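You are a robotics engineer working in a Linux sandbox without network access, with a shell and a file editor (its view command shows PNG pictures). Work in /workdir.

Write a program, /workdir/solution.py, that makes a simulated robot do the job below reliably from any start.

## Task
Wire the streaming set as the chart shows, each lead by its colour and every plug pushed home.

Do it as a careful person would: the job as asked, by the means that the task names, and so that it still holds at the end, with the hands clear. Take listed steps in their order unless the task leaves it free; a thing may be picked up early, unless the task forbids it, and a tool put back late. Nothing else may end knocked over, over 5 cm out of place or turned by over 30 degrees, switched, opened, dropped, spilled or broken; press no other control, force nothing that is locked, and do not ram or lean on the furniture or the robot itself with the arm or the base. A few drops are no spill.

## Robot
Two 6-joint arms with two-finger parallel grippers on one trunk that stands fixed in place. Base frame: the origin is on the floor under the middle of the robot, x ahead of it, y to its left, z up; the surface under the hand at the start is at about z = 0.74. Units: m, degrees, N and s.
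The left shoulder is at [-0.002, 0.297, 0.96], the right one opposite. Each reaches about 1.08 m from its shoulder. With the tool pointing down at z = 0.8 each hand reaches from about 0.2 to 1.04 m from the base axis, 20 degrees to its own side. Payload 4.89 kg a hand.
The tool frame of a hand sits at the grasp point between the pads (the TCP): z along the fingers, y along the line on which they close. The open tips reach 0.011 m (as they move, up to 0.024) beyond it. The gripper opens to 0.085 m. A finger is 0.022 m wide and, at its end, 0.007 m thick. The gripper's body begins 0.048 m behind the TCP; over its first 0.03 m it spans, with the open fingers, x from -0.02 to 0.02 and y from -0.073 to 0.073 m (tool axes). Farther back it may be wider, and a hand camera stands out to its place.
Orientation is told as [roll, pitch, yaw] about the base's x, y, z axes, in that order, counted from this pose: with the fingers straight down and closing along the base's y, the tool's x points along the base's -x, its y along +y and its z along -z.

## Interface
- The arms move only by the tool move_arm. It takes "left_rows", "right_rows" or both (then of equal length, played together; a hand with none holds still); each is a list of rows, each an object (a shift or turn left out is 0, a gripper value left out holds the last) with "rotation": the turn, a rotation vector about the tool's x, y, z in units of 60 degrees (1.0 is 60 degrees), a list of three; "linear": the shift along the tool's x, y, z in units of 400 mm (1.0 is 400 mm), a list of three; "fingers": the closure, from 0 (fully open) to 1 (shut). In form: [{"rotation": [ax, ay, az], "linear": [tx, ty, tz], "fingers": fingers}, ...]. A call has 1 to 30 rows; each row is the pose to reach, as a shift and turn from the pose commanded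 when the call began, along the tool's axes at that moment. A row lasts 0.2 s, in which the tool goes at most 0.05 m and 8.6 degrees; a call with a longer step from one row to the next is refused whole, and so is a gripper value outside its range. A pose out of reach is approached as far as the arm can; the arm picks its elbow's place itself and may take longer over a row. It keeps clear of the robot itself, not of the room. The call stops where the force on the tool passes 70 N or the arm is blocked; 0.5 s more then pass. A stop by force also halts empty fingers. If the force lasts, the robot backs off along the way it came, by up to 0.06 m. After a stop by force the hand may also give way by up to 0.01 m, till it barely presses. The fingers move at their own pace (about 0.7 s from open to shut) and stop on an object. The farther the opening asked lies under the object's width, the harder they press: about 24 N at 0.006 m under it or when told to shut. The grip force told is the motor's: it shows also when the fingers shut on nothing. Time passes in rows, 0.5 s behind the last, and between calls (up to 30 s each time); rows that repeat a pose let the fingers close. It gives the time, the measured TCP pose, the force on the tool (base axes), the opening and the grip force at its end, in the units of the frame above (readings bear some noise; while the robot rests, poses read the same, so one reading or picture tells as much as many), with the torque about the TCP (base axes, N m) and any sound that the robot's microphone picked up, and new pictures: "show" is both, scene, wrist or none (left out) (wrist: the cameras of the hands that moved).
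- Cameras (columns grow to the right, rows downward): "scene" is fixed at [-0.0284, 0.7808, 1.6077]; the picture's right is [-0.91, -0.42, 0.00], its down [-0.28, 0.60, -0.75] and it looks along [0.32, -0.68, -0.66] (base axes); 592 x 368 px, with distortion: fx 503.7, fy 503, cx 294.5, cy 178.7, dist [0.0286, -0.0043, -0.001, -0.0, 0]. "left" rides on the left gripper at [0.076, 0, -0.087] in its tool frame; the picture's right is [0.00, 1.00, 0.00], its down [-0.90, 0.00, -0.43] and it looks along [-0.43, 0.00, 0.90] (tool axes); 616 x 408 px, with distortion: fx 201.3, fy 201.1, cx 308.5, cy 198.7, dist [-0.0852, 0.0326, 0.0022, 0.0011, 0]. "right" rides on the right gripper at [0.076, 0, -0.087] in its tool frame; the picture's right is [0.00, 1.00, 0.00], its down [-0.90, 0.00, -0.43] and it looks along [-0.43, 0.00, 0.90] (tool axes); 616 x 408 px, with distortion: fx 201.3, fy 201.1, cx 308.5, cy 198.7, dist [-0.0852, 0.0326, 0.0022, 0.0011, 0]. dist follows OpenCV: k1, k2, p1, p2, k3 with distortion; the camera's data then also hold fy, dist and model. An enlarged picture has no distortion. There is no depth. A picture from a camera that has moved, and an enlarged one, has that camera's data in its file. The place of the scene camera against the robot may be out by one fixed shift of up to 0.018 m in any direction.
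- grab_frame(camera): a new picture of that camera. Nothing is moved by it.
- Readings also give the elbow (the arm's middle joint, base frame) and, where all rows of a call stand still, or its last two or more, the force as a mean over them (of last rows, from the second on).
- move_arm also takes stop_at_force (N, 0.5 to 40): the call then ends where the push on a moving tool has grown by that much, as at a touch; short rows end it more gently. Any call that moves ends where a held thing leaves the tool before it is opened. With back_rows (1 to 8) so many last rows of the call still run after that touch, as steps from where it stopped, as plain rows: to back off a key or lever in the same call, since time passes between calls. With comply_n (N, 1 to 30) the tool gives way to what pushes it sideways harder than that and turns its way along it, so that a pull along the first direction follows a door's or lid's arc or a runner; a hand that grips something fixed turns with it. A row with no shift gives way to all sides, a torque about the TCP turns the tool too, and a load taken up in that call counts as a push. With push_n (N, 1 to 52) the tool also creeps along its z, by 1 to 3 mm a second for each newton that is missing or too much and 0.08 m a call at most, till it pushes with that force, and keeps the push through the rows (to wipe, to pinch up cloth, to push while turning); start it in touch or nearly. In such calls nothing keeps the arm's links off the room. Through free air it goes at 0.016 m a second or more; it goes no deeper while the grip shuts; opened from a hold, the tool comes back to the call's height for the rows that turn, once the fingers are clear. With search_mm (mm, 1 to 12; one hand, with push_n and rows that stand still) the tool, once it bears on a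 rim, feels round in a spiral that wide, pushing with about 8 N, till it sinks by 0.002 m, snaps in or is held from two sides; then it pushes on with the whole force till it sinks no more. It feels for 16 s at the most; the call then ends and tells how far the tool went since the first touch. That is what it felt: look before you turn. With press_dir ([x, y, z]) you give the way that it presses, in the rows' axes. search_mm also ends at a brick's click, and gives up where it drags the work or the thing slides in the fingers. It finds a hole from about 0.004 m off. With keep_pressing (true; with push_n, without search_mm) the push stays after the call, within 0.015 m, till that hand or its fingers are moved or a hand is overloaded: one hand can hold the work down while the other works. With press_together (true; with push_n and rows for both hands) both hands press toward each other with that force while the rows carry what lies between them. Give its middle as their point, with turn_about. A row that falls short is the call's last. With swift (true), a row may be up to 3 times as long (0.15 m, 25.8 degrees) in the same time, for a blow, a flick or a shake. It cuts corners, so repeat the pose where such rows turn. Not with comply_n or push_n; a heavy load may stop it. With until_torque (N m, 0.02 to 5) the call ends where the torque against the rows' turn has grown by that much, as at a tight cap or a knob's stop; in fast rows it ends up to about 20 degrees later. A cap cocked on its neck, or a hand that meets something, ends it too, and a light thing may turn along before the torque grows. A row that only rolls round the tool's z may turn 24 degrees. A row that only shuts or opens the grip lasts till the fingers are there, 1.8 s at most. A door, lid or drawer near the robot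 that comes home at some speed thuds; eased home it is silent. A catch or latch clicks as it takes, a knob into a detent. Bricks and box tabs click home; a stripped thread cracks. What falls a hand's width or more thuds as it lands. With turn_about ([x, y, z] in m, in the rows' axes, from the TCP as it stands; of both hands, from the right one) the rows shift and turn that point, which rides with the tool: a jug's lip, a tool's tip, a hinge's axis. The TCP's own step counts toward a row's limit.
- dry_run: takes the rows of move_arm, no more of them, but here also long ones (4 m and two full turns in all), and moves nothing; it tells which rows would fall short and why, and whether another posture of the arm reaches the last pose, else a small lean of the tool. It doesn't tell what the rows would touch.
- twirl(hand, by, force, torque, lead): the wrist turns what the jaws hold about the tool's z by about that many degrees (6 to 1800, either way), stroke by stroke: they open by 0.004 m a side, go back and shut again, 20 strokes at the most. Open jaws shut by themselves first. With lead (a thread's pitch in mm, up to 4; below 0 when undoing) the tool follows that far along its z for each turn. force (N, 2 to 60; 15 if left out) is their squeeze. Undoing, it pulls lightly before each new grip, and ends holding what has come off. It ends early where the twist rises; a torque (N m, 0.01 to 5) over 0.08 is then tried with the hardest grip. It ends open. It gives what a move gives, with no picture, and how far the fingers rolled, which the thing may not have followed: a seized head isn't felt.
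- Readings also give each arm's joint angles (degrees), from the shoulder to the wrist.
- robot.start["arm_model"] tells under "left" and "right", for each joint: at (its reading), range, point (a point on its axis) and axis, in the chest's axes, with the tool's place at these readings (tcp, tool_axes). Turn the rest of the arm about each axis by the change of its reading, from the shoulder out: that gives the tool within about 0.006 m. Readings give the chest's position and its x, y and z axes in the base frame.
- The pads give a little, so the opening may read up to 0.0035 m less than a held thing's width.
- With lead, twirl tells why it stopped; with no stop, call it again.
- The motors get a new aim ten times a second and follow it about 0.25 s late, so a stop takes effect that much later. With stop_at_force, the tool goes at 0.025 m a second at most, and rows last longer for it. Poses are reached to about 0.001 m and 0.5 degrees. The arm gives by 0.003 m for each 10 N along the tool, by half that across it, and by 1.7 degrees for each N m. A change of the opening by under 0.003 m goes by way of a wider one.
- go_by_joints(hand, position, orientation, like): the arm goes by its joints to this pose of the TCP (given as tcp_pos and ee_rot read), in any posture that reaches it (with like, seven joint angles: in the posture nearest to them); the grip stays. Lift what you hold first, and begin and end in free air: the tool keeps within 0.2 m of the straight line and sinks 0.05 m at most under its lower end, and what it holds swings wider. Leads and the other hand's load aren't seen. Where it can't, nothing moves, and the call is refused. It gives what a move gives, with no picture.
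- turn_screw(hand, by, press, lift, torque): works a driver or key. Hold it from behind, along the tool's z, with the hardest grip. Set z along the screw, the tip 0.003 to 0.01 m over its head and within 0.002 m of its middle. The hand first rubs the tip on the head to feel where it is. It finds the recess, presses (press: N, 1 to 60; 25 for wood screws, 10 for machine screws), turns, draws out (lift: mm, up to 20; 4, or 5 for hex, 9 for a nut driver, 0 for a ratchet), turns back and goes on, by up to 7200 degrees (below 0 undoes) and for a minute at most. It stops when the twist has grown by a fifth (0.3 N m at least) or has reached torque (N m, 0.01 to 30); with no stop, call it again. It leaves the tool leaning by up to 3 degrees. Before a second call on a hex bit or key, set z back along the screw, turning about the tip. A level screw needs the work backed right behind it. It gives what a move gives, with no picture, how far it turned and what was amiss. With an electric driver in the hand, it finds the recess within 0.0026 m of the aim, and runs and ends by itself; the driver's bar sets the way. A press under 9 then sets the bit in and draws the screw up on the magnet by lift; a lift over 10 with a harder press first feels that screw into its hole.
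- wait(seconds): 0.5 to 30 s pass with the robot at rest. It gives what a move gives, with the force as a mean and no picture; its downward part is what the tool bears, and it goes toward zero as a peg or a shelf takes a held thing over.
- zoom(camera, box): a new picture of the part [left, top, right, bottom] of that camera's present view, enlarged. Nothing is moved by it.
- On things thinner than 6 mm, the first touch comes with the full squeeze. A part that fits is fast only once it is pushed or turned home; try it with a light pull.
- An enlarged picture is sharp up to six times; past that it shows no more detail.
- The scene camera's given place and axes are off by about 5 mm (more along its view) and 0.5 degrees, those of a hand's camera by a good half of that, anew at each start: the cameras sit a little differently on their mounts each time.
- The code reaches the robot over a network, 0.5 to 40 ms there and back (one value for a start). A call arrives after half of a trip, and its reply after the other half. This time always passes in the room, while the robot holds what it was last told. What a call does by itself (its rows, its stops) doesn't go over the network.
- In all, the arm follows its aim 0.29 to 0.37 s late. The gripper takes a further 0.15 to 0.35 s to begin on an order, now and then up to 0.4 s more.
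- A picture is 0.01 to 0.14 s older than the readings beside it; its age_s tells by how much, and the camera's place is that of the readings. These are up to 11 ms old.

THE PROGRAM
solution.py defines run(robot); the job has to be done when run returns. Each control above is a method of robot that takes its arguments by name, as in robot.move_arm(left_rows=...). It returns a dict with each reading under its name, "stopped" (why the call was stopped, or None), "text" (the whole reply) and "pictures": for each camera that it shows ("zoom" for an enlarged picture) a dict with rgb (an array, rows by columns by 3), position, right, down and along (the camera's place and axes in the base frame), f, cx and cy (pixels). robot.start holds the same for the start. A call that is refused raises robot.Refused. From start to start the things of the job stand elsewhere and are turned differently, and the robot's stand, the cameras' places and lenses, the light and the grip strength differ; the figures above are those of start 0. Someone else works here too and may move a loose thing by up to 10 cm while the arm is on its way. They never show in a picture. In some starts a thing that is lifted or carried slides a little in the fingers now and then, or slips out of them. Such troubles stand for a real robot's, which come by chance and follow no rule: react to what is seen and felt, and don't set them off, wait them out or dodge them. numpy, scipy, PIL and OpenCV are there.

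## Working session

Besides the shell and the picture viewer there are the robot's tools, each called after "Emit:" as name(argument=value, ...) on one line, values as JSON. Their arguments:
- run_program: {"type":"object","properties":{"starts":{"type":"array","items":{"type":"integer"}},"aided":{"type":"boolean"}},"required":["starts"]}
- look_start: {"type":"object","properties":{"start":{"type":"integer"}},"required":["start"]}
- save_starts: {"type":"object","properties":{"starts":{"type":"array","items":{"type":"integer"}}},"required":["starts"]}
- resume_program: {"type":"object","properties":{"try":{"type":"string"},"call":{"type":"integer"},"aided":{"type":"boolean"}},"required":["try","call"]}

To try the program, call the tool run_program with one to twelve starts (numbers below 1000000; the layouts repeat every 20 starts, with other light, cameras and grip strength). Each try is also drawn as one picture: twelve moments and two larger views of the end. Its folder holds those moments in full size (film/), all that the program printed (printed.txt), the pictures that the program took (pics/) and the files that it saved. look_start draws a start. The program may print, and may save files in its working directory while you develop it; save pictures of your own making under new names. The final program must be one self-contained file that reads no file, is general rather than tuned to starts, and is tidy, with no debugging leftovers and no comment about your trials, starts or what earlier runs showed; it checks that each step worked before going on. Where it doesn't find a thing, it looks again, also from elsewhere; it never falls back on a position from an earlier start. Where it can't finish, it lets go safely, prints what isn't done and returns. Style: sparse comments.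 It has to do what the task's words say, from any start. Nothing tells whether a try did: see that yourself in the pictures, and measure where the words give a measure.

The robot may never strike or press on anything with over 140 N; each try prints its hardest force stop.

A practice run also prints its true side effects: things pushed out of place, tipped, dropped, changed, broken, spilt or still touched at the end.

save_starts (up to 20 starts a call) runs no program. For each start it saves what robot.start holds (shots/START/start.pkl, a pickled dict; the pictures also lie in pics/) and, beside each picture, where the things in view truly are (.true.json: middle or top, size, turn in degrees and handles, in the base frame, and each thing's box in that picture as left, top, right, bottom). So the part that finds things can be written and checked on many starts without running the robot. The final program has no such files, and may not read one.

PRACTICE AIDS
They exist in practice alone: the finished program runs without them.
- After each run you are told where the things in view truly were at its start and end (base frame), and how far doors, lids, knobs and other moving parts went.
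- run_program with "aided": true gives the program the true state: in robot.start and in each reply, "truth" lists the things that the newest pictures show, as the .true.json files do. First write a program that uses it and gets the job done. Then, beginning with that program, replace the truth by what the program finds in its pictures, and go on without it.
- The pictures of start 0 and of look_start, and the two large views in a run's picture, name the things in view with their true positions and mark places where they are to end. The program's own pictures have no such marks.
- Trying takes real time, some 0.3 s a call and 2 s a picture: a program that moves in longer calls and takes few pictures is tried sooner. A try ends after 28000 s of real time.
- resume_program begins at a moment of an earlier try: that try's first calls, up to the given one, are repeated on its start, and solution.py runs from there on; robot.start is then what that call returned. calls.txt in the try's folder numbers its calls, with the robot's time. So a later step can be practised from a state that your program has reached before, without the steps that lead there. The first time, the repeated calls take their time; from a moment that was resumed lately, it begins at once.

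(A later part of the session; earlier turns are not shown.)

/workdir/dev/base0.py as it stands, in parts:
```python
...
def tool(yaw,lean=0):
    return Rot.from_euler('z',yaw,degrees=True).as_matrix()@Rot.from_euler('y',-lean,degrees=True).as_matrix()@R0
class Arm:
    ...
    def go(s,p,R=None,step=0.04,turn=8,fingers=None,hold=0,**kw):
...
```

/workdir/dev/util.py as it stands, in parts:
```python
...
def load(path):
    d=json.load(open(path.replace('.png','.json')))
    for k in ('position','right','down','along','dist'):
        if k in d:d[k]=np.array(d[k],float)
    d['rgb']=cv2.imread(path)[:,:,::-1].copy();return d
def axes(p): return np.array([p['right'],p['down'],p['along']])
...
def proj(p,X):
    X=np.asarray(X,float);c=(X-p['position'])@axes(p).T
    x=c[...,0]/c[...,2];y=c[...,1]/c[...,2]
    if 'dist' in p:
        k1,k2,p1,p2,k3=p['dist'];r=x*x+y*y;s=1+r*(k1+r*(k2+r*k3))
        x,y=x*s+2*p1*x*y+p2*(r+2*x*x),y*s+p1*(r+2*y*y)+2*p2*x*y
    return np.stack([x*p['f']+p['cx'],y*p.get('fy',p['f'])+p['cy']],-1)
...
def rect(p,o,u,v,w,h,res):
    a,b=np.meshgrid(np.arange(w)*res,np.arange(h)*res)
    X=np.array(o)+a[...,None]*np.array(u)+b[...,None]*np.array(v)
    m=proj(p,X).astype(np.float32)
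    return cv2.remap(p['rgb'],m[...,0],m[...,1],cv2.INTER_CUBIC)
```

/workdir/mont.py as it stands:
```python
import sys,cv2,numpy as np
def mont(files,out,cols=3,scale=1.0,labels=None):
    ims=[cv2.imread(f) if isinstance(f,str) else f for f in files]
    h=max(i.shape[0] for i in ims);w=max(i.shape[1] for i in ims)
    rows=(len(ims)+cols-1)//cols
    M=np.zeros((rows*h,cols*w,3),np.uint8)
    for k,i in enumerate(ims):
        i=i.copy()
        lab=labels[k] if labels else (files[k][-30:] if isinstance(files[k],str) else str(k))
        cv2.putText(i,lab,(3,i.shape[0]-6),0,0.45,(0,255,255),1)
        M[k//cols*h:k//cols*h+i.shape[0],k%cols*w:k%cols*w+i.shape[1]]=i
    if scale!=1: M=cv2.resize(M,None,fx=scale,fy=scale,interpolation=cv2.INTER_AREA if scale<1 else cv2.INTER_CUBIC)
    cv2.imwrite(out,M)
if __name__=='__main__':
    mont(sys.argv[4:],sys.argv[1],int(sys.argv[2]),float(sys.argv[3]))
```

View /workdir/v/a.png

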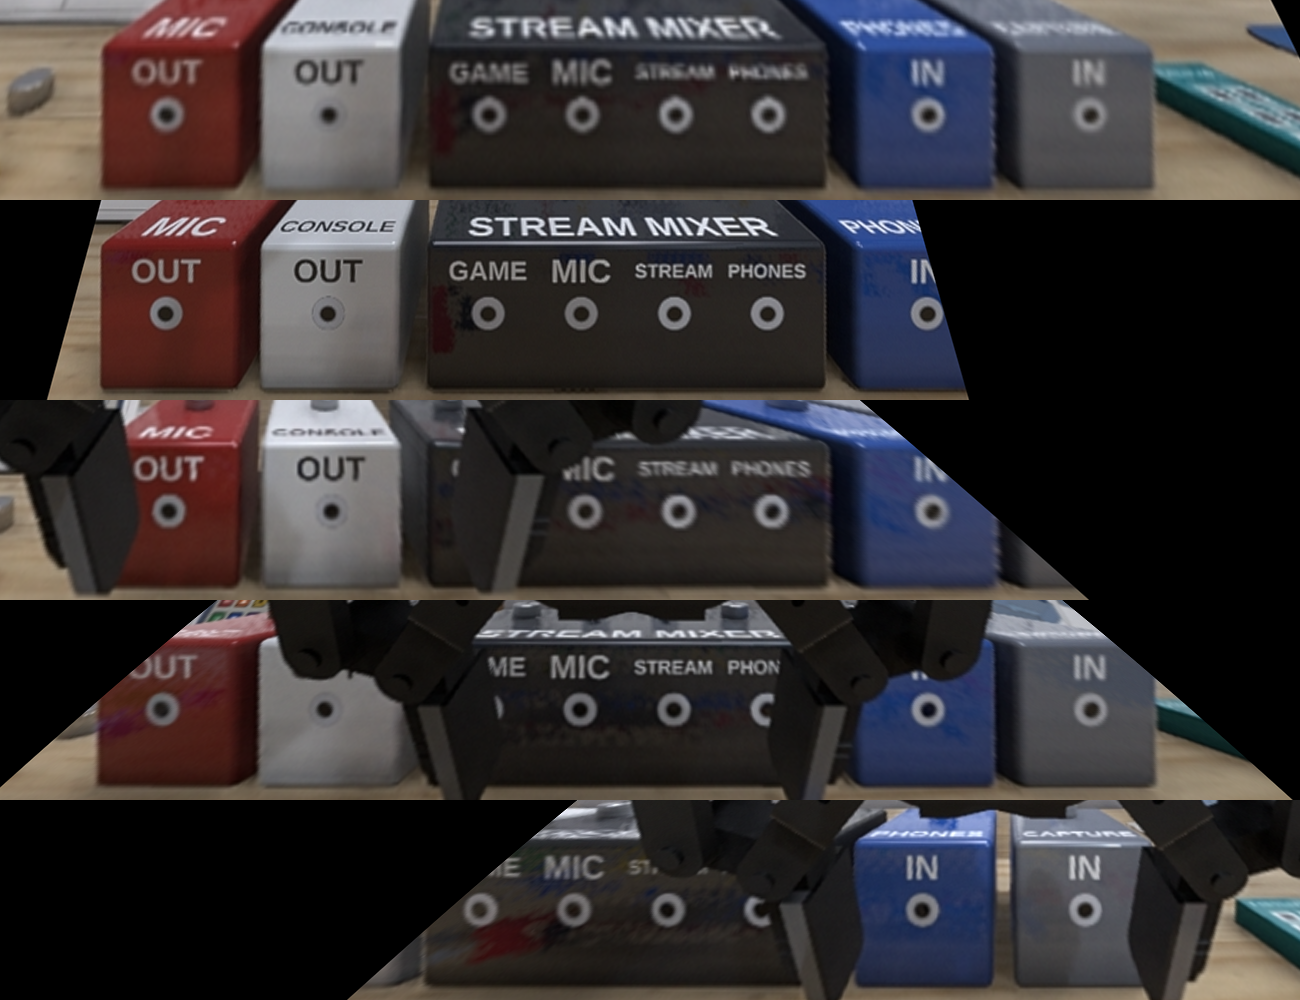

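View /workdir/v/b.png

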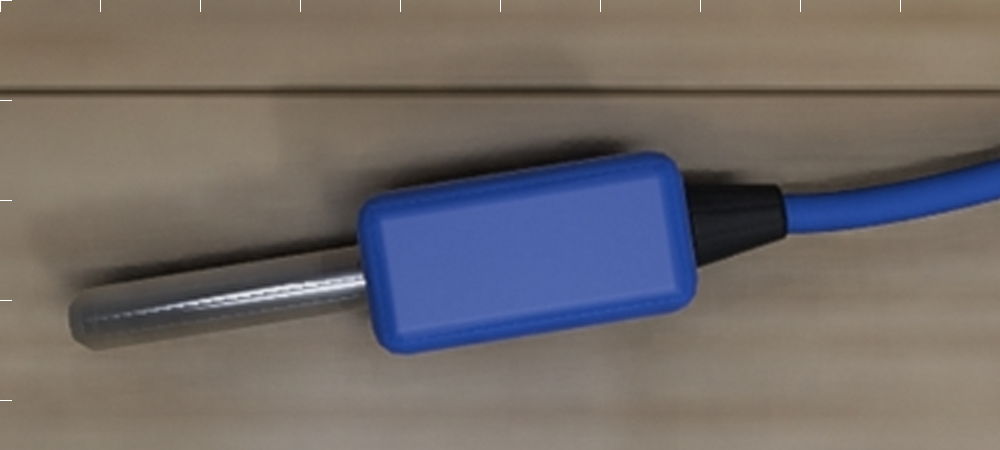

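```bash
cd /workdir; cat > dev/e2.py <<'E'
def box_at(pic,X,half):
    A=np.array([pic['right'],pic['down'],pic['along']]);c=A@(np.array(X)-pic['position'])
    u,v=cv2.projectPoints(c[None],np.zeros(3),np.zeros(3),np.array([[pic['f'],0,pic['cx']],[0,pic['fy'],pic['cy']],[0,0,1]]),np.array(pic['dist']))[0].ravel()
    return [int(u-half*1.5),int(v-half),int(u+half*1.5),int(v+half)]
def run(robot):
    L=Arm(robot,'left');R=Arm(robot,'right')
    R.go([0.4,-0.7,1.05])
    log=[]
    S=np.array([0.518,-0.0905,0.775])
    L.go([0.40,-0.09,0.95],tool(0,20),hold=2)
    for p,yaw,lean in [([0.45,-0.09,0.85],0,20),([0.45,-0.09,0.82],0,40),([0.47,-0.09,0.82],0,0),([0.45,-0.03,0.83],-40,20),([0.45,-0.15,0.83],40,20),([0.44,-0.09,0.84],80,0),([0.44,-0.09,0.84],-80,0),([0.40,-0.09,0.84],0,0),([0.44,-0.09,0.92],0,10)]:
        r=L.go(p,tool(yaw,lean),hold=3,show='wrist')
        pic=r['pictures']['left']
        z=robot.zoom(camera='left',box=box_at(pic,S,60))
        log.append((r,z))
    pickle.dump(log,open('calib.pkl','wb'))
    c=np.array([0.387,0.096]);b=np.array([0.392,0.062]);d=(c-b)/np.linalg.norm(c-b);g=c-0.012*d
    yaw=np.degrees(np.arctan2(d[1],d[0]))
    L.go([*g,0.80],tool(yaw),fingers=0.65,hold=2)
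    r=L.go([*g,0.76],step=0.01,stop_at_force=5)
    L.go(L.p+[0,0,0.0015],hold=2,show='wrist')
    L.go(L.p,fingers=1,hold=2,show='wrist')
    robot.zoom(camera='left',box=[231,205,385,307])
    z0=L.p[2]
    L.go(L.p+[0,0,0.05],hold=2,show='wrist')
    robot.zoom(camera='left',box=[231,205,385,307])
    r=L.go([0.46,-0.1835,z0+0.027],tool(0),step=0.025,hold=3,show='both')
    robot.zoom(camera='left',box=[231,205,385,307])
    for x in np.arange(0.464,0.508,0.002):
        r=L.go([x,-0.1835,z0+0.027],hold=2,show='wrist')
        print([t for t in r['truth'] if t['name']=='blue plug'] if isinstance(r['truth'],list) else r['truth'], r['text'].split('\n')[-1])
        if abs(x-0.468)<1e-4 or abs(x-0.476)<1e-4 : robot.zoom(camera='left',box=[231,205,385,307])
        if r['left_force'][0]<-15: break
    print(r['text'])
    robot.zoom(camera='left',box=[231,205,385,307])
E
cat dev/base0.py dev/e2.py > solution.py
```

```text
(no output)
```

Emit:
run_program(starts=[0], aided=true)

```text
start 0: the program ran to its end; ended at 55 s after 40 calls; force stops 0; side effects: blue lead a is still touched; picture: runs/004_start0/film.png
truly, at the start (base frame, m): red lead middle [0.441, -0.207, 0.743]; red plug middle [0.481, -0.002, 0.748], turned 110.0 degrees; red plug middle [0.398, -0.411, 0.748], turned 94.0 degrees; green lead middle [0.308, -0.009, 0.743]; green plug middle [0.326, 0.198, 0.748], turned 95.0 degrees; green plug middle [0.263, -0.213, 0.748], turned 103.0 degrees; blue lead middle [0.421, -0.111, 0.744]; blue plug middle [0.387, 0.096, 0.748], turned 132.0 degrees; blue plug middle [0.453, -0.317, 0.748], turned 96.0 degrees; yellow lead middle [0.329, -0.142, 0.743]; yellow plug middle [0.343, 0.066, 0.748], turned 81.0 degrees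; yellow plug middle [0.312, -0.35, 0.748], turned 125.0 degrees; keycap box middle [0.545, -0.485, 0.748], turned -90.0 degrees; blue mailer left lid wing middle [0.548, -0.6, 0.741], turned to 0.0 degrees (shut 90.0, open 0.0); blue mailer left back ear middle [0.469, -0.591, 0.741], turned to 0.0 degrees (shut 90.0, open 0.0); blue mailer left inner wall middle [0.391, -0.518, 0.741], turned to -0.0 degrees (shut 90.0, open 0.0)
truly, at the end (base frame, m): red lead middle [0.441, -0.207, 0.743]; red plug middle [0.481, -0.002, 0.748], turned 95.0 degrees; red plug middle [0.398, -0.411, 0.748], turned -105.0 degrees; green lead middle [0.308, -0.009, 0.743]; green plug middle [0.326, 0.198, 0.748], turned 95.0 degrees; green plug middle [0.263, -0.213, 0.748], turned 103.0 degrees; blue lead middle [0.373, -0.267, 0.751]; blue plug middle [0.484, -0.183, 0.775], turned 126.0 degrees; blue plug middle [0.477, -0.383, 0.748], turned 148.0 degrees; yellow lead middle [0.329, -0.142, 0.743]; yellow plug middle [0.343, 0.066, 0.748], turned 73.0 degrees; yellow plug middle [0.312, -0.35, 0.748], turned 125.0 degrees; blue mailer middle [0.391, -0.69, 0.741], turned -90.0 degrees; keycap box middle [0.545, -0.485, 0.748], turned -90.0 degrees; blue mailer back wall middle [0.47, -0.69, 0.741], turned to -0.0 degrees (shut 90.0, open 0.0); blue mailer front wall middle [0.313, -0.69, 0.741], turned to 0.0 degrees (shut 90.0, open 0.0)
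truly, parts that move: blue mailer left lid wing turns from 90 (shut) to 0 (open) degrees: 0 at the start, 0 to 0 on the way, 0 at the end; blue mailer left back ear turns from 90 (shut) to 0 (open) degrees: 0 at the start, 0 to 0 on the way, 0 at the end; blue mailer left inner wall turns from 90 (shut) to 0 (open) degrees: -0 at the start, -0 to -0 on the way, -0 at the end; blue mailer back wall turns from 90 (shut) to 0 (open) degrees: -0 at the start, -0 to -0 on the way, -0 at the end; blue mailer front wall turns from 90 (shut) to 0 (open) degrees: 0 at the start, 0 to 0 on the way, 0 at the end; blue mailer right outer wall turns from 90 (shut) to 0 (open) degrees: -0 at the start, -0 to -0 on the way, -0 at the end
, 0.072], 'yaw': 148.0, 'tilt': 88, 'foot_top_z': [0.739, 0.758]}] chest axes: [[1.0, 0.0, 0.0001], [0.0, 1.0, 0.0], [-0.0001, 0.0, 1.0]]
left t 52.1 cmd [ 0.474  -0.1835  0.792 ] at [0.4716, -0.183, 0.7923] [-0.1, 0.0, -0.1] F [-8.9, 0.5, 1.7] T [-0.01, 0.05, -0.04] gap 0.0159 24.3 None
[{'name': 'blue plug', 'centre': [0.484, -0.183, 0.775], 'size': [0.016, 0.016, 0.072], 'yaw': 137.0, 'tilt': 90, 'foot_top_z': [0.767, 0.783]}, {'name': 'blue plug', 'centre': [0.477, -0.383, 0.748], 'size': [0.016, 0.016, 0.072], 'yaw': 148.0, 'tilt': 88, 'foot_top_z': [0.739, 0.758]}] chest axes: [[1.0, 0.0, 0.0002], [0.0, 1.0, 0.0], [-0.0002, 0.0, 1.0]]
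left t 53.4 cmd [ 0.476  -0.1835  0.792 ] at [0.4717, -0.1829, 0.7924] [-0.1, 0.1, -0.2] F [-10.5, -0.3, 2.3] T [0.01, 0.08, -0.04] gap 0.0159 23.9 None
[{'name': 'blue plug', 'centre': [0.484, -0.183, 0.775], 'size': [0.016, 0.016, 0.072], 'yaw': 122.0, 'tilt': 90, 'foot_top_z': [0.767, 0.783]}, {'name': 'blue plug', 'centre': [0.477, -0.383, 0.748], 'size': [0.016, 0.016, 0.072], 'yaw': 148.0, 'tilt': 88, 'foot_top_z': [0.739, 0.758]}] chest axes: [[1.0, 0.0, 0.0003], [0.0, 1.0, 0.0], [-0.0003, 0.0, 1.0]]
left t 54.7 cmd [ 0.478  -0.1835  0.792 ] at [0.4718, -0.1829, 0.7924] [-0.1, 0.2, -0.1] F [-18.7, 0.1, 5.3] T [0.02, 0.1, 0.0] gap 0.0159 24.0 None
[{'name': 'blue plug', 'centre': [0.484, -0.183, 0.775], 'size': [0.016, 0.016, 0.072], 'yaw': 126.0, 'tilt': 90, 'foot_top_z': [0.767, 0.783]}, {'name': 'blue plug', 'centre': [0.477, -0.383, 0.748], 'size': [0.016, 0.016, 0.072], 'yaw': 148.0, 'tilt': 88, 'foot_top_z': [0.739, 0.758]}] chest axes: [[1.0, 0.0, 0.0005], [0.0, 1.0, 0.0], [-0.0005, 0.0, 1.0]]
time_s: 54.7
left_tcp_pos: [0.4718, -0.1829, 0.7924]
left_ee_rot: [-0.1, 0.2, -0.1]
left_force: [-18.7, 0.1, 5.3]
left_mean force: [-17.05, 0.77, 5.05]
left_torque: [0.02, 0.1, 0.0]
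left_finger_gap: 0.0159
left_finger_force: 24.0
left_joint angles: [45.0, 44.7, 0.0, 80.8, 125.4, 89.8, 44.9]
left_elbow: [0.2658, 0.2025, 1.2625]
right_tcp_pos: [0.3991, -0.7014, 1.0502]
right_ee_rot: [0.0, -0.1, 0.0]
right_force: [0.2, 0.6, -0.9]
right_mean force: [0.03, 0.34, 0.23]
right_torque: [-0.02, -0.02, 0.0]
right_finger_gap: 0.0851
right_finger_force: 0.1
right_joint angles: [-57.3, -8.3, 0.0, 111.4, 103.1, 90.0, -57.4]
right_elbow: [0.032, -0.366, 1.3822]
left joints allow a turn about the tool's z of: [220.0, -130.0]
chest position: [-0.0005, -0.0, 0.9599]
chest axes: [[1.0, 0.0, 0.0005], [0.0, 1.0, 0.0], [-0.0005, 0.0, 1.0]]
```

```bash
cd /workdir; grep '^left t' runs/004_start0/printed.txt | tail -n +10; ls runs/004_start0 runs/004_start0/pics | grep -v json | tr '\n' ' '; cd runs/004_start0/pics; python3 /workdir/mont.py /workdir/v/s0.png 3 0.8 $(ls *.png | tail -n +22 | sed -n '1,8p;11p')
```

```text
left t 29.8 cmd [ 0.44 -0.09  0.92] at [0.4395, -0.0896, 0.92] [-0.1, -9.9, -0.1] F [-1.2, -0.9, -0.1] T [0.01, 0.02, 0.01] gap 0.0856 0.0 None
left t 33.5 cmd [0.3887 0.0841 0.8   ] at [0.3882, 0.0841, 0.7996] [0.1, 0.1, 98.3] F [0.4, -0.3, -1.2] T [0.02, -0.05, 0.03] gap 0.0297 0.1 None
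left t 36.0 cmd [0.3887 0.0841 0.76  ] at [0.389, 0.0834, 0.7635] [0.1, 0.1, 98.3] F [-0.3, 0.3, 0.4] T [-0.02, -0.02, 0.01] gap 0.0297 0.0 stopped in row 5 (left hand): the force on the tool changed by as much as was asked; the commanded pose now lies on the row's line, as far along as the tool got
left t 37.3 cmd [0.389  0.0834 0.765 ] at [0.3894, 0.0832, 0.7655] [0.1, 0.1, 98.3] F [0.6, 0.3, 0.4] T [0.03, 0.01, -0.01] gap 0.0297 0.0 None
left t 39.0 cmd [0.389  0.0834 0.765 ] at [0.3894, 0.0832, 0.7655] [0.1, 0.1, 98.3] F [-0.4, -0.1, 1.2] T [0.03, 0.04, 0.0] gap 0.0159 23.7 None
left t 40.5 cmd [0.389  0.0834 0.815 ] at [0.3883, 0.082, 0.815] [0.1, 0.1, 98.3] F [-0.5, 0.8, 0.1] T [-0.03, 0.01, 0.03] gap 0.0159 23.8 None
left t 44.4 cmd [ 0.46   -0.1835  0.792 ] at [0.4596, -0.1815, 0.7925] [-0.1, -0.3, 0.0] F [-0.1, 0.9, -0.1] T [0.0, -0.02, -0.01] gap 0.0159 23.6 None
left t 45.7 cmd [ 0.464  -0.1835  0.792 ] at [0.4635, -0.1829, 0.7923] [-0.1, -0.3, 0.0] F [0.5, -0.6, 0.1] T [0.0, 0.01, -0.01] gap 0.0159 23.8 None
left t 47.0 cmd [ 0.466  -0.1835  0.792 ] at [0.4659, -0.1831, 0.7922] [-0.1, -0.3, 0.0] F [-0.1, 0.9, 0.7] T [-0.01, 0.03, -0.02] gap 0.0159 24.2 None
left t 48.2 cmd [ 0.468  -0.1835  0.792 ] at [0.468, -0.183, 0.7922] [-0.1, -0.3, 0.0] F [0.5, 0.3, 0.2] T [-0.01, 0.01, 0.01] gap 0.0159 23.7 None
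left t 49.6 cmd [ 0.47   -0.1835  0.792 ] at [0.4701, -0.1829, 0.7921] [-0.1, -0.3, 0.0] F [-0.4, 0.1, -0.2] T [-0.01, 0.0, 0.05] gap 0.0159 24.2 None
left t 50.9 cmd [ 0.472  -0.1835  0.792 ] at [0.4715, -0.183, 0.7922] [-0.1, -0.1, -0.1] F [-2.6, 0.6, 0.6] T [0.02, 0.03, -0.04] gap 0.0159 23.8 None
left t 52.1 cmd [ 0.474  -0.1835  0.792 ] at [0.4716, -0.183, 0.7923] [-0.1, 0.0, -0.1] F [-8.9, 0.5, 1.7] T [-0.01, 0.05, -0.04] gap 0.0159 24.3 None
left t 53.4 cmd [ 0.476  -0.1835  0.792 ] at [0.4717, -0.1829, 0.7924] [-0.1, 0.1, -0.2] F [-10.5, -0.3, 2.3] T [0.01, 0.08, -0.04] gap 0.0159 23.9 None
left t 54.7 cmd [ 0.478  -0.1835  0.792 ] at [0.4718, -0.1829, 0.7924] [-0.1, 0.2, -0.1] F [-18.7, 0.1, 5.3] T [0.02, 0.1, 0.0] gap 0.0159 24.0 None
runs/004_start0: calib.pkl calls.txt film film.png pics printed.txt solution.py  runs/004_start0/pics: 000_left.png 000_right.png 000_scene.png 003_left.png 005_zoom.png 006_left.png 007_zoom.png 008_left.png 009_zoom.png 010_left.png 012_zoom.png 013_left.png 014_zoom.png 015_left.png 017_zoom.png 018_left.png 020_zoom.png 021_left.png 022_zoom.png 023_left.png 025_zoom.png 029_left.png 030_left.png 031_zoom.png 032_left.png 033_zoom.png 034_left.png 034_scene.png 035_zoom.png 036_left.png 037_left.png 038_left.png 039_zoom.png 040_left.png 042_left.png 043_left.png 044_left.png 045_zoom.png 046_left.png 048_zoom.png 
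```

View /workdir/v/s0.png

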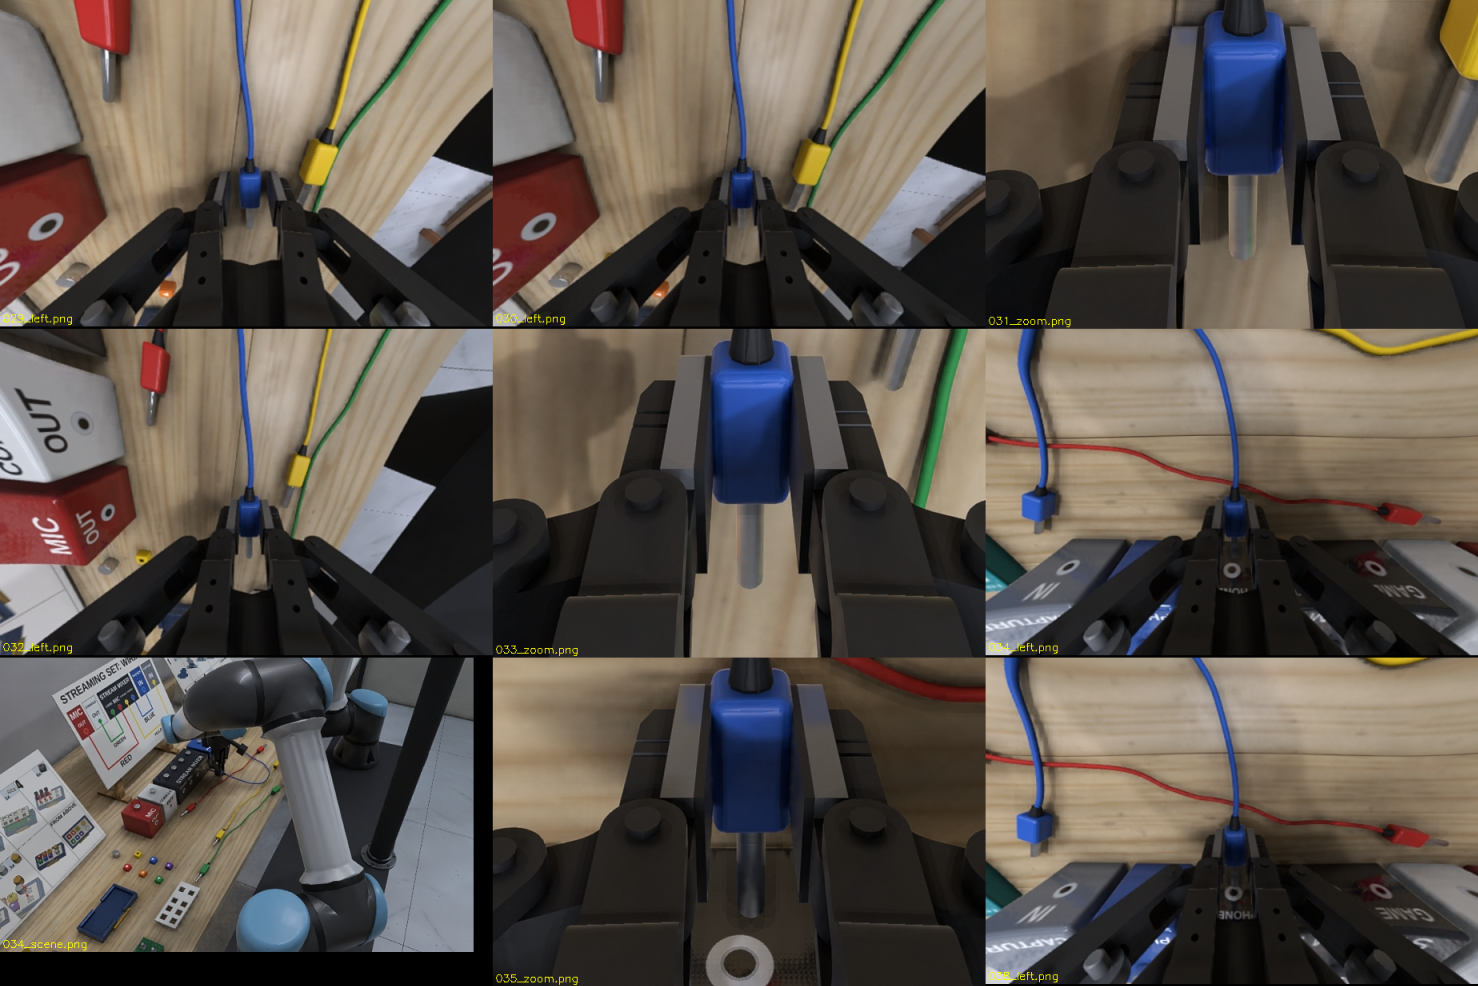

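```bash
cd /workdir/dev; cat > m2.py <<'E'
from util import *
import pickle
from scipy.spatial.transform import Rotation as Rot
from scipy.optimize import least_squares
R0=np.diag([-1.,1.,-1.])
rpy=lambda a:Rot.from_euler('xyz',a,degrees=True).as_matrix()@R0
np.set_printoptions(precision=4,suppress=True,linewidth=200)
log=pickle.load(open('/workdir/runs/004_start0/calib.pkl','rb'))
for s in range(6):
    d=pickle.load(open(f'/workdir/shots/{s}/start.pkl','rb'))
    for h in ('left','right'):
        p=d['pictures'][h];R=rpy(d[h+'_ee_rot']);print(s,h,R.T@(p['position']-d[h+'_tcp_pos']),(axes(p)@R).ravel(),p['f'],p['cx'],p['dist'])
ims=[];obs=[]
for r,z in log:
    p=z['pictures']['zoom'];R=rpy(r['left_ee_rot']);q=r['pictures']['left']
    print(R.T@(p['position']-r['left_tcp_pos']),(axes(p)@R).ravel(),p['position']-q['position'],p['f'],p['cx'],p['cy'],p['rgb'].shape)
    res=0.0002
    a=rect(p,[0.52,-0.0905+0.06,0.775+0.015],[0,-1,0],[0,0,-1],600,150,res);ims.append(a)
    g=cv2.cvtColor(a,cv2.COLOR_RGB2GRAY).astype(np.float32)
    yy,xx=np.mgrid[-48:49,-48:49];rr=np.hypot(xx,yy)*res
    T=((rr>0.0038)&(rr<0.008)).astype(np.float32);T=cv2.GaussianBlur(T,(0,0),1.5)
    m=cv2.matchTemplate(g,T,cv2.TM_CCOEFF_NORMED)
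    for k,c in enumerate((70,300,530)):
        lo=max(c-48-30,0);w=m[:,lo:c-48+30];i,j=np.unravel_index(w.argmax(),w.shape)
        if w.max()>0.85 and 0<j<w.shape[1]-1 and 0<i<w.shape[0]-1:
            sx=.5*(w[i,j-1]-w[i,j+1])/(w[i,j-1]-2*w[i,j]+w[i,j+1]);sy=.5*(w[i-1,j]-w[i+1,j])/(w[i-1,j]-2*w[i,j]+w[i+1,j])
            X=np.array([0.52,-0.0305-(lo+j+48+sx)*res,0.79-(i+48+sy)*res]);obs.append((k,p,proj(p,X),R));print('    ',k,X,w.max())
cv2.imwrite('/workdir/v/a.png',np.vstack([np.hstack(ims[i:i+3]) for i in (0,3,6)])[:,:,::-1])
def f(x,full=False):
    out=[]
    for k,p,uv,R in obs:
        q=dict(p);q['position']=p['position']+R@x[:3]
        A=axes(p)@(R@Rot.from_rotvec(x[3:6]).as_matrix()@R.T).T
        q['right'],q['down'],q['along']=A
        X=x[6+3*k:9+3*k];out.append((proj(q,X)-uv)/p['f']*np.linalg.norm(X-p['position'])*1000)
    return np.ravel(out)
x0=np.r_[np.zeros(6),[[0.52,-0.044,0.775],[0.52,-0.09,0.775],[0.52,-0.136,0.775]][0],0.52,-0.09,0.775,0.52,-0.136,0.775]
s=least_squares(f,x0);print(s.x[:3],np.degrees(s.x[3:6]),s.x[6:].reshape(-1,3));print(s.fun.reshape(-1,2).T)
print(np.sqrt(np.diag(np.linalg.inv(s.jac.T@s.jac)))*0.1*1000)
E
python3 m2.py
```

```text
0 left [ 0.0758 -0.0005 -0.086 ] [ 0.0016  1.     -0.0002 -0.9025  0.0013 -0.4306 -0.4306  0.0009  0.9025] 201.3 308.5 [-0.0852  0.0326  0.0022  0.0011  0.    ]
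0 right [ 0.0766  0.0009 -0.0864] [ 0.0018  1.     -0.0003 -0.9022  0.0014 -0.4313 -0.4313  0.0011  0.9022] 201.3 308.5 [-0.0852  0.0326  0.0022  0.0011  0.    ]
1 left [ 0.0764  0.0005 -0.0861] [ 0.0006  1.     -0.0011 -0.9027  0.0001 -0.4302 -0.4302  0.0012  0.9027] 201.3 308.5 [-0.0852  0.0326  0.0022  0.0011  0.    ]
1 right [ 0.077  -0.0001 -0.0865] [ 0.0006  1.     -0.0012 -0.903   0.     -0.4297 -0.4297  0.0014  0.903 ] 201.3 308.5 [-0.0852  0.0326  0.0022  0.0011  0.    ]
2 left [ 0.0762 -0.0004 -0.0863] [-0.0008  1.      0.0005 -0.9024 -0.0007 -0.4309 -0.4309 -0.0008  0.9024] 201.3 308.5 [-0.0852  0.0326  0.0022  0.0011  0.    ]
2 right [ 0.0758  0.0002 -0.0861] [ 0.0006  1.      0.001  -0.902   0.001  -0.4316 -0.4316 -0.0007  0.902 ] 201.3 308.5 [-0.0852  0.0326  0.0022  0.0011  0.    ]
3 left [ 0.0762  0.0001 -0.0862] [ 0.0007  1.      0.0001 -0.9024  0.0006 -0.4309 -0.4309  0.0002  0.9024] 201.3 308.5 [-0.0852  0.0326  0.0022  0.0011  0.    ]
3 right [ 0.0768  0.0005 -0.0866] [ 0.0007  1.      0.0002 -0.9025  0.0008 -0.4308 -0.4308  0.0001  0.9025] 201.3 308.5 [-0.0852  0.0326  0.0022  0.0011  0.    ]
4 left [ 0.0763  0.0004 -0.0864] [ 0.0003  1.      0.0007 -0.9023  0.0006 -0.4311 -0.4311 -0.0005  0.9023] 201.3 308.5 [-0.0852  0.0326  0.0022  0.0011  0.    ]
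4 right [ 0.0766  0.0002 -0.0868] [ 0.      1.      0.0001 -0.9024 -0.0001 -0.431  -0.431  -0.0001  0.9024] 201.3 308.5 [-0.0852  0.0326  0.0022  0.0011  0.    ]
5 left [ 0.0766  0.0004 -0.0862] [ 0.0008  1.     -0.0006 -0.9029  0.0005 -0.4299 -0.4299  0.0009  0.9029] 201.3 308.5 [-0.0852  0.0326  0.0022  0.0011  0.    ]
5 right [ 0.0766 -0.0006 -0.0867] [ 0.0007  1.     -0.0016 -0.9033 -0.0001 -0.4292 -0.4292  0.0017  0.9033] 201.3 308.5 [-0.0852  0.0326  0.0022  0.0011  0.    ]
[ 0.0757  0.0001 -0.0858] [ 0.0012  1.     -0.0003 -0.9026  0.001  -0.4303 -0.4303  0.0008  0.9026] [0. 0. 0.] 670.8 306.7 122.0 (411, 616, 3)
     0 [ 0.52   -0.0428  0.7749] 0.9368178
     1 [ 0.52   -0.0897  0.7749] 0.95071375
     2 [ 0.52   -0.1365  0.7749] 0.95890075
[ 0.0761  0.     -0.0859] [ 0.0006  1.     -0.0001 -0.9022  0.0005 -0.4316 -0.4316  0.0003  0.9022] [0. 0. 0.] 671.6 310.3 135.6 (411, 616, 3)
     0 [ 0.52   -0.0432  0.7757] 0.9643537
     1 [ 0.52   -0.0897  0.7757] 0.96880704
     2 [ 0.52   -0.1362  0.7756] 0.9700614
[ 0.0759 -0.0001 -0.0859] [ 0.0002  1.     -0.0003 -0.9022  0.0001 -0.4313 -0.4313  0.0003  0.9022] [0. 0. 0.] 662.2 310.5 -10.7 (411, 616, 3)
     0 [ 0.52   -0.0426  0.7749] 0.90218645
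     1 [ 0.52   -0.0899  0.775 ] 0.9042414
     2 [ 0.52   -0.1372  0.7749] 0.9281049
[ 0.0759  0.0002 -0.0857] [ 0.001   1.     -0.0006 -0.9024  0.0006 -0.431  -0.4311  0.0011  0.9023] [0. 0. 0.] 665.3 321.0 29.6 (411, 616, 3)
     0 [ 0.52   -0.0426  0.7764] 0.96527636
     1 [ 0.52   -0.0889  0.7762] 0.96960825
     2 [ 0.52   -0.1353  0.776 ] 0.9744204
[ 0.0763 -0.0005 -0.0857] [ 0.0001  1.      0.     -0.9021  0.0002 -0.4316 -0.4316 -0.      0.9021] [0. 0. 0.] 665.2 303.3 26.2 (411, 616, 3)
     0 [ 0.52   -0.0425  0.7742] 0.92563766
     1 [ 0.52   -0.0896  0.7744] 0.9405705
     2 [ 0.52   -0.1368  0.7746] 0.9411689
[ 0.0761 -0.0008 -0.0858] [ 0.0004  1.      0.0012 -0.9025  0.0009 -0.4309 -0.431  -0.0009  0.9025] [0. 0. 0.] 651.8 607.8 144.0 (411, 616, 3)
     1 [ 0.52   -0.094   0.7759] 0.93605345
[ 0.0759  0.0005 -0.0857] [ 0.0005  1.     -0.0014 -0.9028 -0.0002 -0.4299 -0.4298  0.0015  0.9029] [ 0.     -0.0001  0.    ] 655.3 15.4 144.0 (411, 616, 3)
[ 0.0756  0.     -0.0858] [ 0.001   1.     -0.0001 -0.9027  0.0008 -0.4303 -0.4303  0.0006  0.9027] [0.0001 0.     0.    ] 647.9 307.1 -123.6 (411, 616, 3)
     0 [ 0.52   -0.0432  0.7752] 0.93854
     1 [ 0.52   -0.09    0.7752] 0.9542012
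     2 [ 0.52   -0.1369  0.7752] 0.9631435
[ 0.0759 -0.0001 -0.086 ] [ 0.0004  1.     -0.001  -0.9022 -0.0001 -0.4313 -0.4313  0.0011  0.9022] [0. 0. 0.] 671.8 310.3 180.7 (411, 616, 3)
     0 [ 0.52   -0.0427  0.7728] 0.93758386
     1 [ 0.52   -0.0899  0.7729] 0.9401367
     2 [ 0.52   -0.137   0.7728] 0.94640857
[-0.0029 -0.0019 -0.0005] [ 0.0249 -0.4072 -0.1205] [[ 0.5204 -0.0455  0.7798]
 [ 0.5206 -0.0916  0.7797]
 [ 0.5207 -0.1376  0.7797]]
[[-0.0579 -0.0748 -0.1017 -0.084  -0.0996 -0.0554  0.0432  0.1008  0.0598  0.0114  0.0772  0.0158 -0.0915 -0.1734 -0.058   0.226   0.1022  0.0268 -0.0083 -0.0019  0.0446  0.0632]
 [-0.0112 -0.0003 -0.0476  0.0019 -0.057  -0.0992 -0.0231  0.0306 -0.0034 -0.0096  0.0018 -0.0158  0.1227  0.1718  0.2067 -0.0845 -0.0305  0.0417  0.0304 -0.1046 -0.0331 -0.0956]]
[0.1542 0.1702 0.1901 0.6478 0.6109 0.6689 0.0911 0.0889 0.1738 0.0771 0.0793 0.1848 0.0911 0.0867 0.1695]
```

View /workdir/v/a.png

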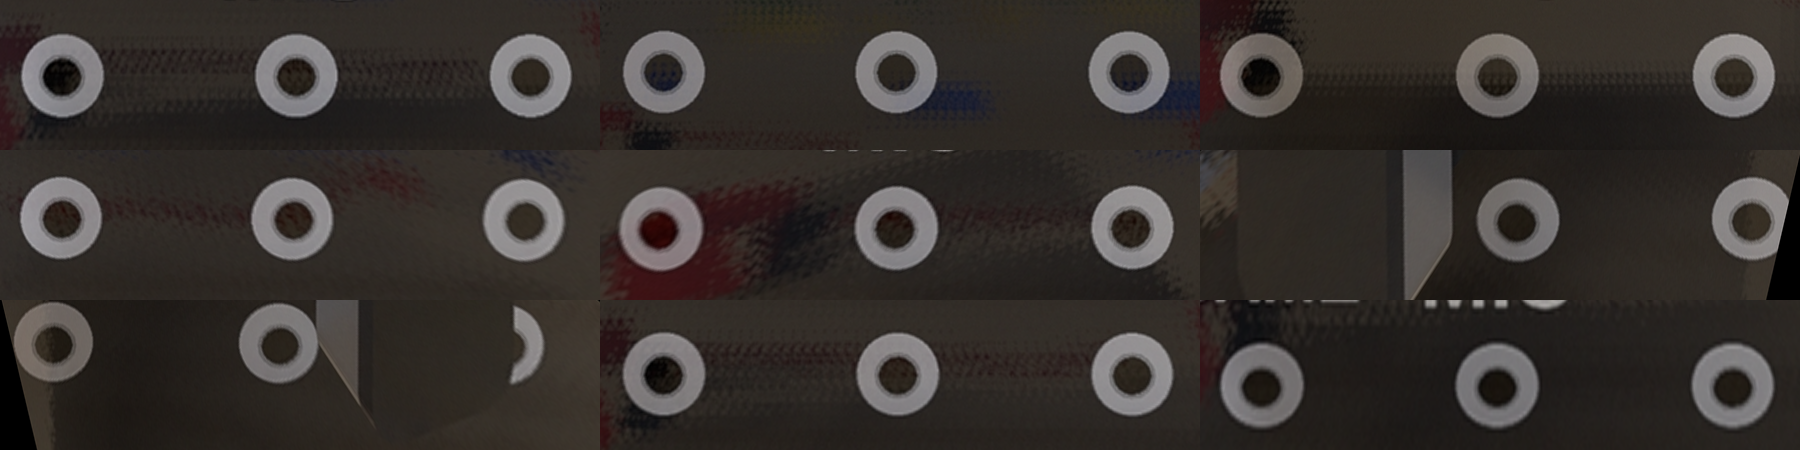

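```bash
cd /workdir; sed -n 24,32p runs/004_start0/calls.txt; cat > dev/e3.py <<'E'
import time
def short(r):
    keep=[l for l in r['text'].split('\n') if not l.startswith(('right','left_tcp','left_ee','left_force','left_torque','left_finger','left_joint','left_elbow','chest','time_s','left joints'))]
    if keep:print('     ',keep)
def run(robot):
    L=Arm(robot,'left')
    L.R=tool(0)
    L.go([0.466,-0.1836,0.7968],tool(0),hold=3)
    for dy,dz in [(0,0),(0.001,0),(0.002,0),(0.003,0),(-0.001,0),(-0.002,0),(-0.003,0),(0,0.001),(0,0.002),(0,0.003),(0,-0.001),(0,-0.002),(0,-0.003)]:
        print('OFFSET',dy,dz)
        L.go([0.467,-0.1836+dy,0.7968+dz],hold=2)
        r=L.go([0.480,-0.1836+dy,0.7968+dz],step=0.002,stop_at_force=7)
        L.R=tool(0) if not r['stopped'] else L.R
        L.go([0.467,-0.1836+dy,0.7968+dz],tool(0),step=0.01)
    L.go([0.468,-0.1836,0.7968],hold=3,show='wrist')
    robot.zoom(camera='left',box=[231,205,385,307])
    for x in np.arange(0.472,0.515,0.002):
        r=L.go([x,-0.1836,0.7968],hold=2);short(r)
        if r['left_force'][0]<-28: break
    robot.zoom(camera='left',box=[231,205,385,307])
    for k in range(6):
        r=L.go(L.p-[0.002,0,0],hold=2);short(r)
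    L.go(L.p+[0.008,0,0],hold=2)
    L.go(L.p,fingers=0.65,hold=2,show='both')
    L.go(L.p+[0,0,0.06],hold=2,show='both')
    robot.zoom(camera='left',box=[231,130,385,232])
E
cat dev/base0.py dev/e3.py > solution.py
```

```text
24 39.0 s move_arm
25 39.0 s zoom
26 40.5 s move_arm
27 40.5 s zoom
28 44.4 s move_arm
29 44.4 s zoom
30 45.7 s move_arm
31 47.0 s move_arm
32 48.2 s move_arm
```

Emit:
resume_program(try="runs/004_start0", call=28)

```text
start 0: the program ran to its end; ended at 142 s after 74 calls; force stops 0; side effects: none; picture: runs/005_start0/film.png
truly, at the start (base frame, m): red lead middle [0.441, -0.207, 0.743]; red plug middle [0.481, -0.002, 0.748], turned 110.0 degrees; red plug middle [0.398, -0.411, 0.748], turned 94.0 degrees; green lead middle [0.308, -0.009, 0.743]; green plug middle [0.326, 0.198, 0.748], turned 95.0 degrees; green plug middle [0.263, -0.213, 0.748], turned 103.0 degrees; blue lead middle [0.421, -0.111, 0.744]; blue plug middle [0.387, 0.096, 0.748], turned 132.0 degrees; blue plug middle [0.453, -0.317, 0.748], turned 96.0 degrees; yellow lead middle [0.329, -0.142, 0.743]; yellow plug middle [0.343, 0.066, 0.748], turned 81.0 degrees; yellow plug middle [0.312, -0.35, 0.748], turned 125.0 degrees; keycap box middle [0.545, -0.485, 0.748], turned -90.0 degrees; blue mailer left lid wing middle [0.548, -0.6, 0.741], turned to 0.0 degrees (shut 90.0, open 0.0); blue mailer left back ear middle [0.469, -0.591, 0.741], turned to 0.0 degrees (shut 90.0, open 0.0); blue mailer left inner wall middle [0.391, -0.518, 0.741], turned to -0.0 degrees (shut 90.0, open 0.0)
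truly, at the end (base frame, m): red lead middle [0.441, -0.207, 0.743]; red plug middle [0.481, -0.002, 0.748], turned 94.0 degrees; red plug middle [0.398, -0.411, 0.748], turned -105.0 degrees; green lead middle [0.308, -0.009, 0.743]; green plug middle [0.326, 0.198, 0.748], turned 95.0 degrees; green plug middle [0.263, -0.213, 0.748], turned 103.0 degrees; blue lead middle [0.39, -0.265, 0.753]; blue plug middle [0.514, -0.184, 0.78], turned 144.0 degrees; blue plug middle [0.479, -0.384, 0.748], turned 151.0 degrees; yellow lead middle [0.329, -0.142, 0.743]; yellow plug middle [0.343, 0.066, 0.748], turned 81.0 degrees; yellow plug middle [0.312, -0.35, 0.748], turned 125.0 degrees; blue mailer middle [0.391, -0.69, 0.741], turned -90.0 degrees; blue mailer back wall middle [0.47, -0.69, 0.741], turned to -0.0 degrees (shut 90.0, open 0.0); blue mailer front wall middle [0.313, -0.69, 0.741], turned to 0.0 degrees (shut 90.0, open 0.0); keycap box middle [0.545, -0.485, 0.748], turned -90.0 degrees
truly, parts that move: blue mailer left lid wing turns from 90 (shut) to 0 (open) degrees: 0 at the start, 0 to 0 on the way, 0 at the end; blue mailer left back ear turns from 90 (shut) to 0 (open) degrees: 0 at the start, 0 to 0 on the way, 0 at the end; blue mailer left inner wall turns from 90 (shut) to 0 (open) degrees: -0 at the start, -0 to -0 on the way, -0 at the end; blue mailer back wall turns from 90 (shut) to 0 (open) degrees: -0 at the start, -0 to -0 on the way, -0 at the end; blue mailer front wall turns from 90 (shut) to 0 (open) degrees: 0 at the start, 0 to 0 on the way, 0 at the end; blue mailer right outer wall turns from 90 (shut) to 0 (open) degrees: -0 at the start, -0 to -0 on the way, -0 at the end
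 24.5 None
      ['left_mean force: [-12.08, 2.13, 2.05]', 'heard: snap']
left t 125.2 cmd [ 0.506  -0.1836  0.7968] at [0.5022, -0.184, 0.7973] [-0.1, 0.4, 0.2] F [-16.2, 3.3, 3.9] T [0.08, 0.11, 0.1] gap 0.0162 24.1 None
      ['left_mean force: [-14.42, 3.42, 4.35]']
left t 126.5 cmd [ 0.508  -0.1836  0.7968] at [0.5023, -0.184, 0.7974] [0.0, 0.5, 0.2] F [-18.4, 3.5, 2.7] T [0.07, 0.15, 0.06] gap 0.0162 23.5 None
      ['left_mean force: [-17.53, 3.57, 3.36]']
left t 127.7 cmd [ 0.51   -0.1836  0.7968] at [0.5024, -0.1841, 0.7974] [0.1, 0.8, 0.1] F [-24.3, 4.7, 3.2] T [0.1, 0.21, 0.1] gap 0.0162 24.1 None
      ['left_mean force: [-23.73, 5.11, 4.09]']
left t 129.0 cmd [ 0.512  -0.1836  0.7968] at [0.5028, -0.1843, 0.7973] [0.1, 1.2, 0.1] F [-28.5, 4.9, 5.6] T [0.1, 0.42, 0.1] gap 0.0162 24.2 None
      ['left_mean force: [-28.89, 5.74, 7.15]']
left t 130.3 cmd [ 0.51   -0.1836  0.7968] at [0.5028, -0.1843, 0.7971] [0.1, 1.1, 0.1] F [-25.8, 5.2, 6.2] T [0.05, 0.36, 0.09] gap 0.0162 23.9 None
      ['left_mean force: [-24.71, 5.02, 6.71]']
left t 131.6 cmd [ 0.508  -0.1836  0.7968] at [0.5027, -0.1842, 0.797] [0.0, 0.9, 0.1] F [-19.2, 3.9, 4.8] T [0.08, 0.32, 0.07] gap 0.0162 24.3 None
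      ['left_mean force: [-19.29, 3.79, 5.38]']
left t 132.8 cmd [ 0.506  -0.1836  0.7968] at [0.5026, -0.1842, 0.797] [-0.1, 0.8, 0.1] F [-12.6, 2.0, 2.6] T [0.04, 0.3, 0.04] gap 0.0162 23.8 None
      ['left_mean force: [-12.41, 2.51, 1.96]']
left t 134.1 cmd [ 0.504  -0.1836  0.7968] at [0.5026, -0.1841, 0.7969] [-0.2, 0.6, 0.1] F [-7.4, 0.2, 1.1] T [0.01, 0.29, -0.01] gap 0.0162 23.7 None
      ['left_mean force: [-7.72, -0.09, 1.05]']
left t 135.4 cmd [ 0.502  -0.1836  0.7968] at [0.5025, -0.184, 0.7968] [-0.3, 0.4, 0.0] F [-2.4, -1.4, 0.0] T [-0.01, 0.26, -0.07] gap 0.0162 24.1 None
      ['left_mean force: [-1.76, -1.03, 0.28]']
left t 136.7 cmd [ 0.5    -0.1836  0.7968] at [0.5024, -0.1839, 0.7967] [-0.4, 0.1, 0.0] F [2.9, -2.8, -1.2] T [-0.06, 0.15, -0.1] gap 0.0162 24.1 None
      ['left_mean force: [3.13, -2.25, -0.86]']
left t 137.9 cmd [ 0.508  -0.1836  0.7968] at [0.5028, -0.184, 0.7971] [-0.1, 0.9, 0.0] F [-20.1, 0.8, 2.4] T [0.03, 0.33, 0.05] gap 0.0162 23.6 None
left t 140.0 cmd [ 0.508  -0.1836  0.7968] at [0.5027, -0.184, 0.7971] [-0.1, 1.0, 0.0] F [-0.3, -0.2, 0.9] T [0.0, -0.02, 0.0] gap 0.0299 0.0 None
left t 141.5 cmd [ 0.508  -0.1836  0.8568] at [0.5089, -0.1835, 0.8572] [-0.1, 0.0, 0.0] F [0.0, 0.3, -0.3] T [0.02, -0.04, -0.01] gap 0.0299 0.1 None
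```

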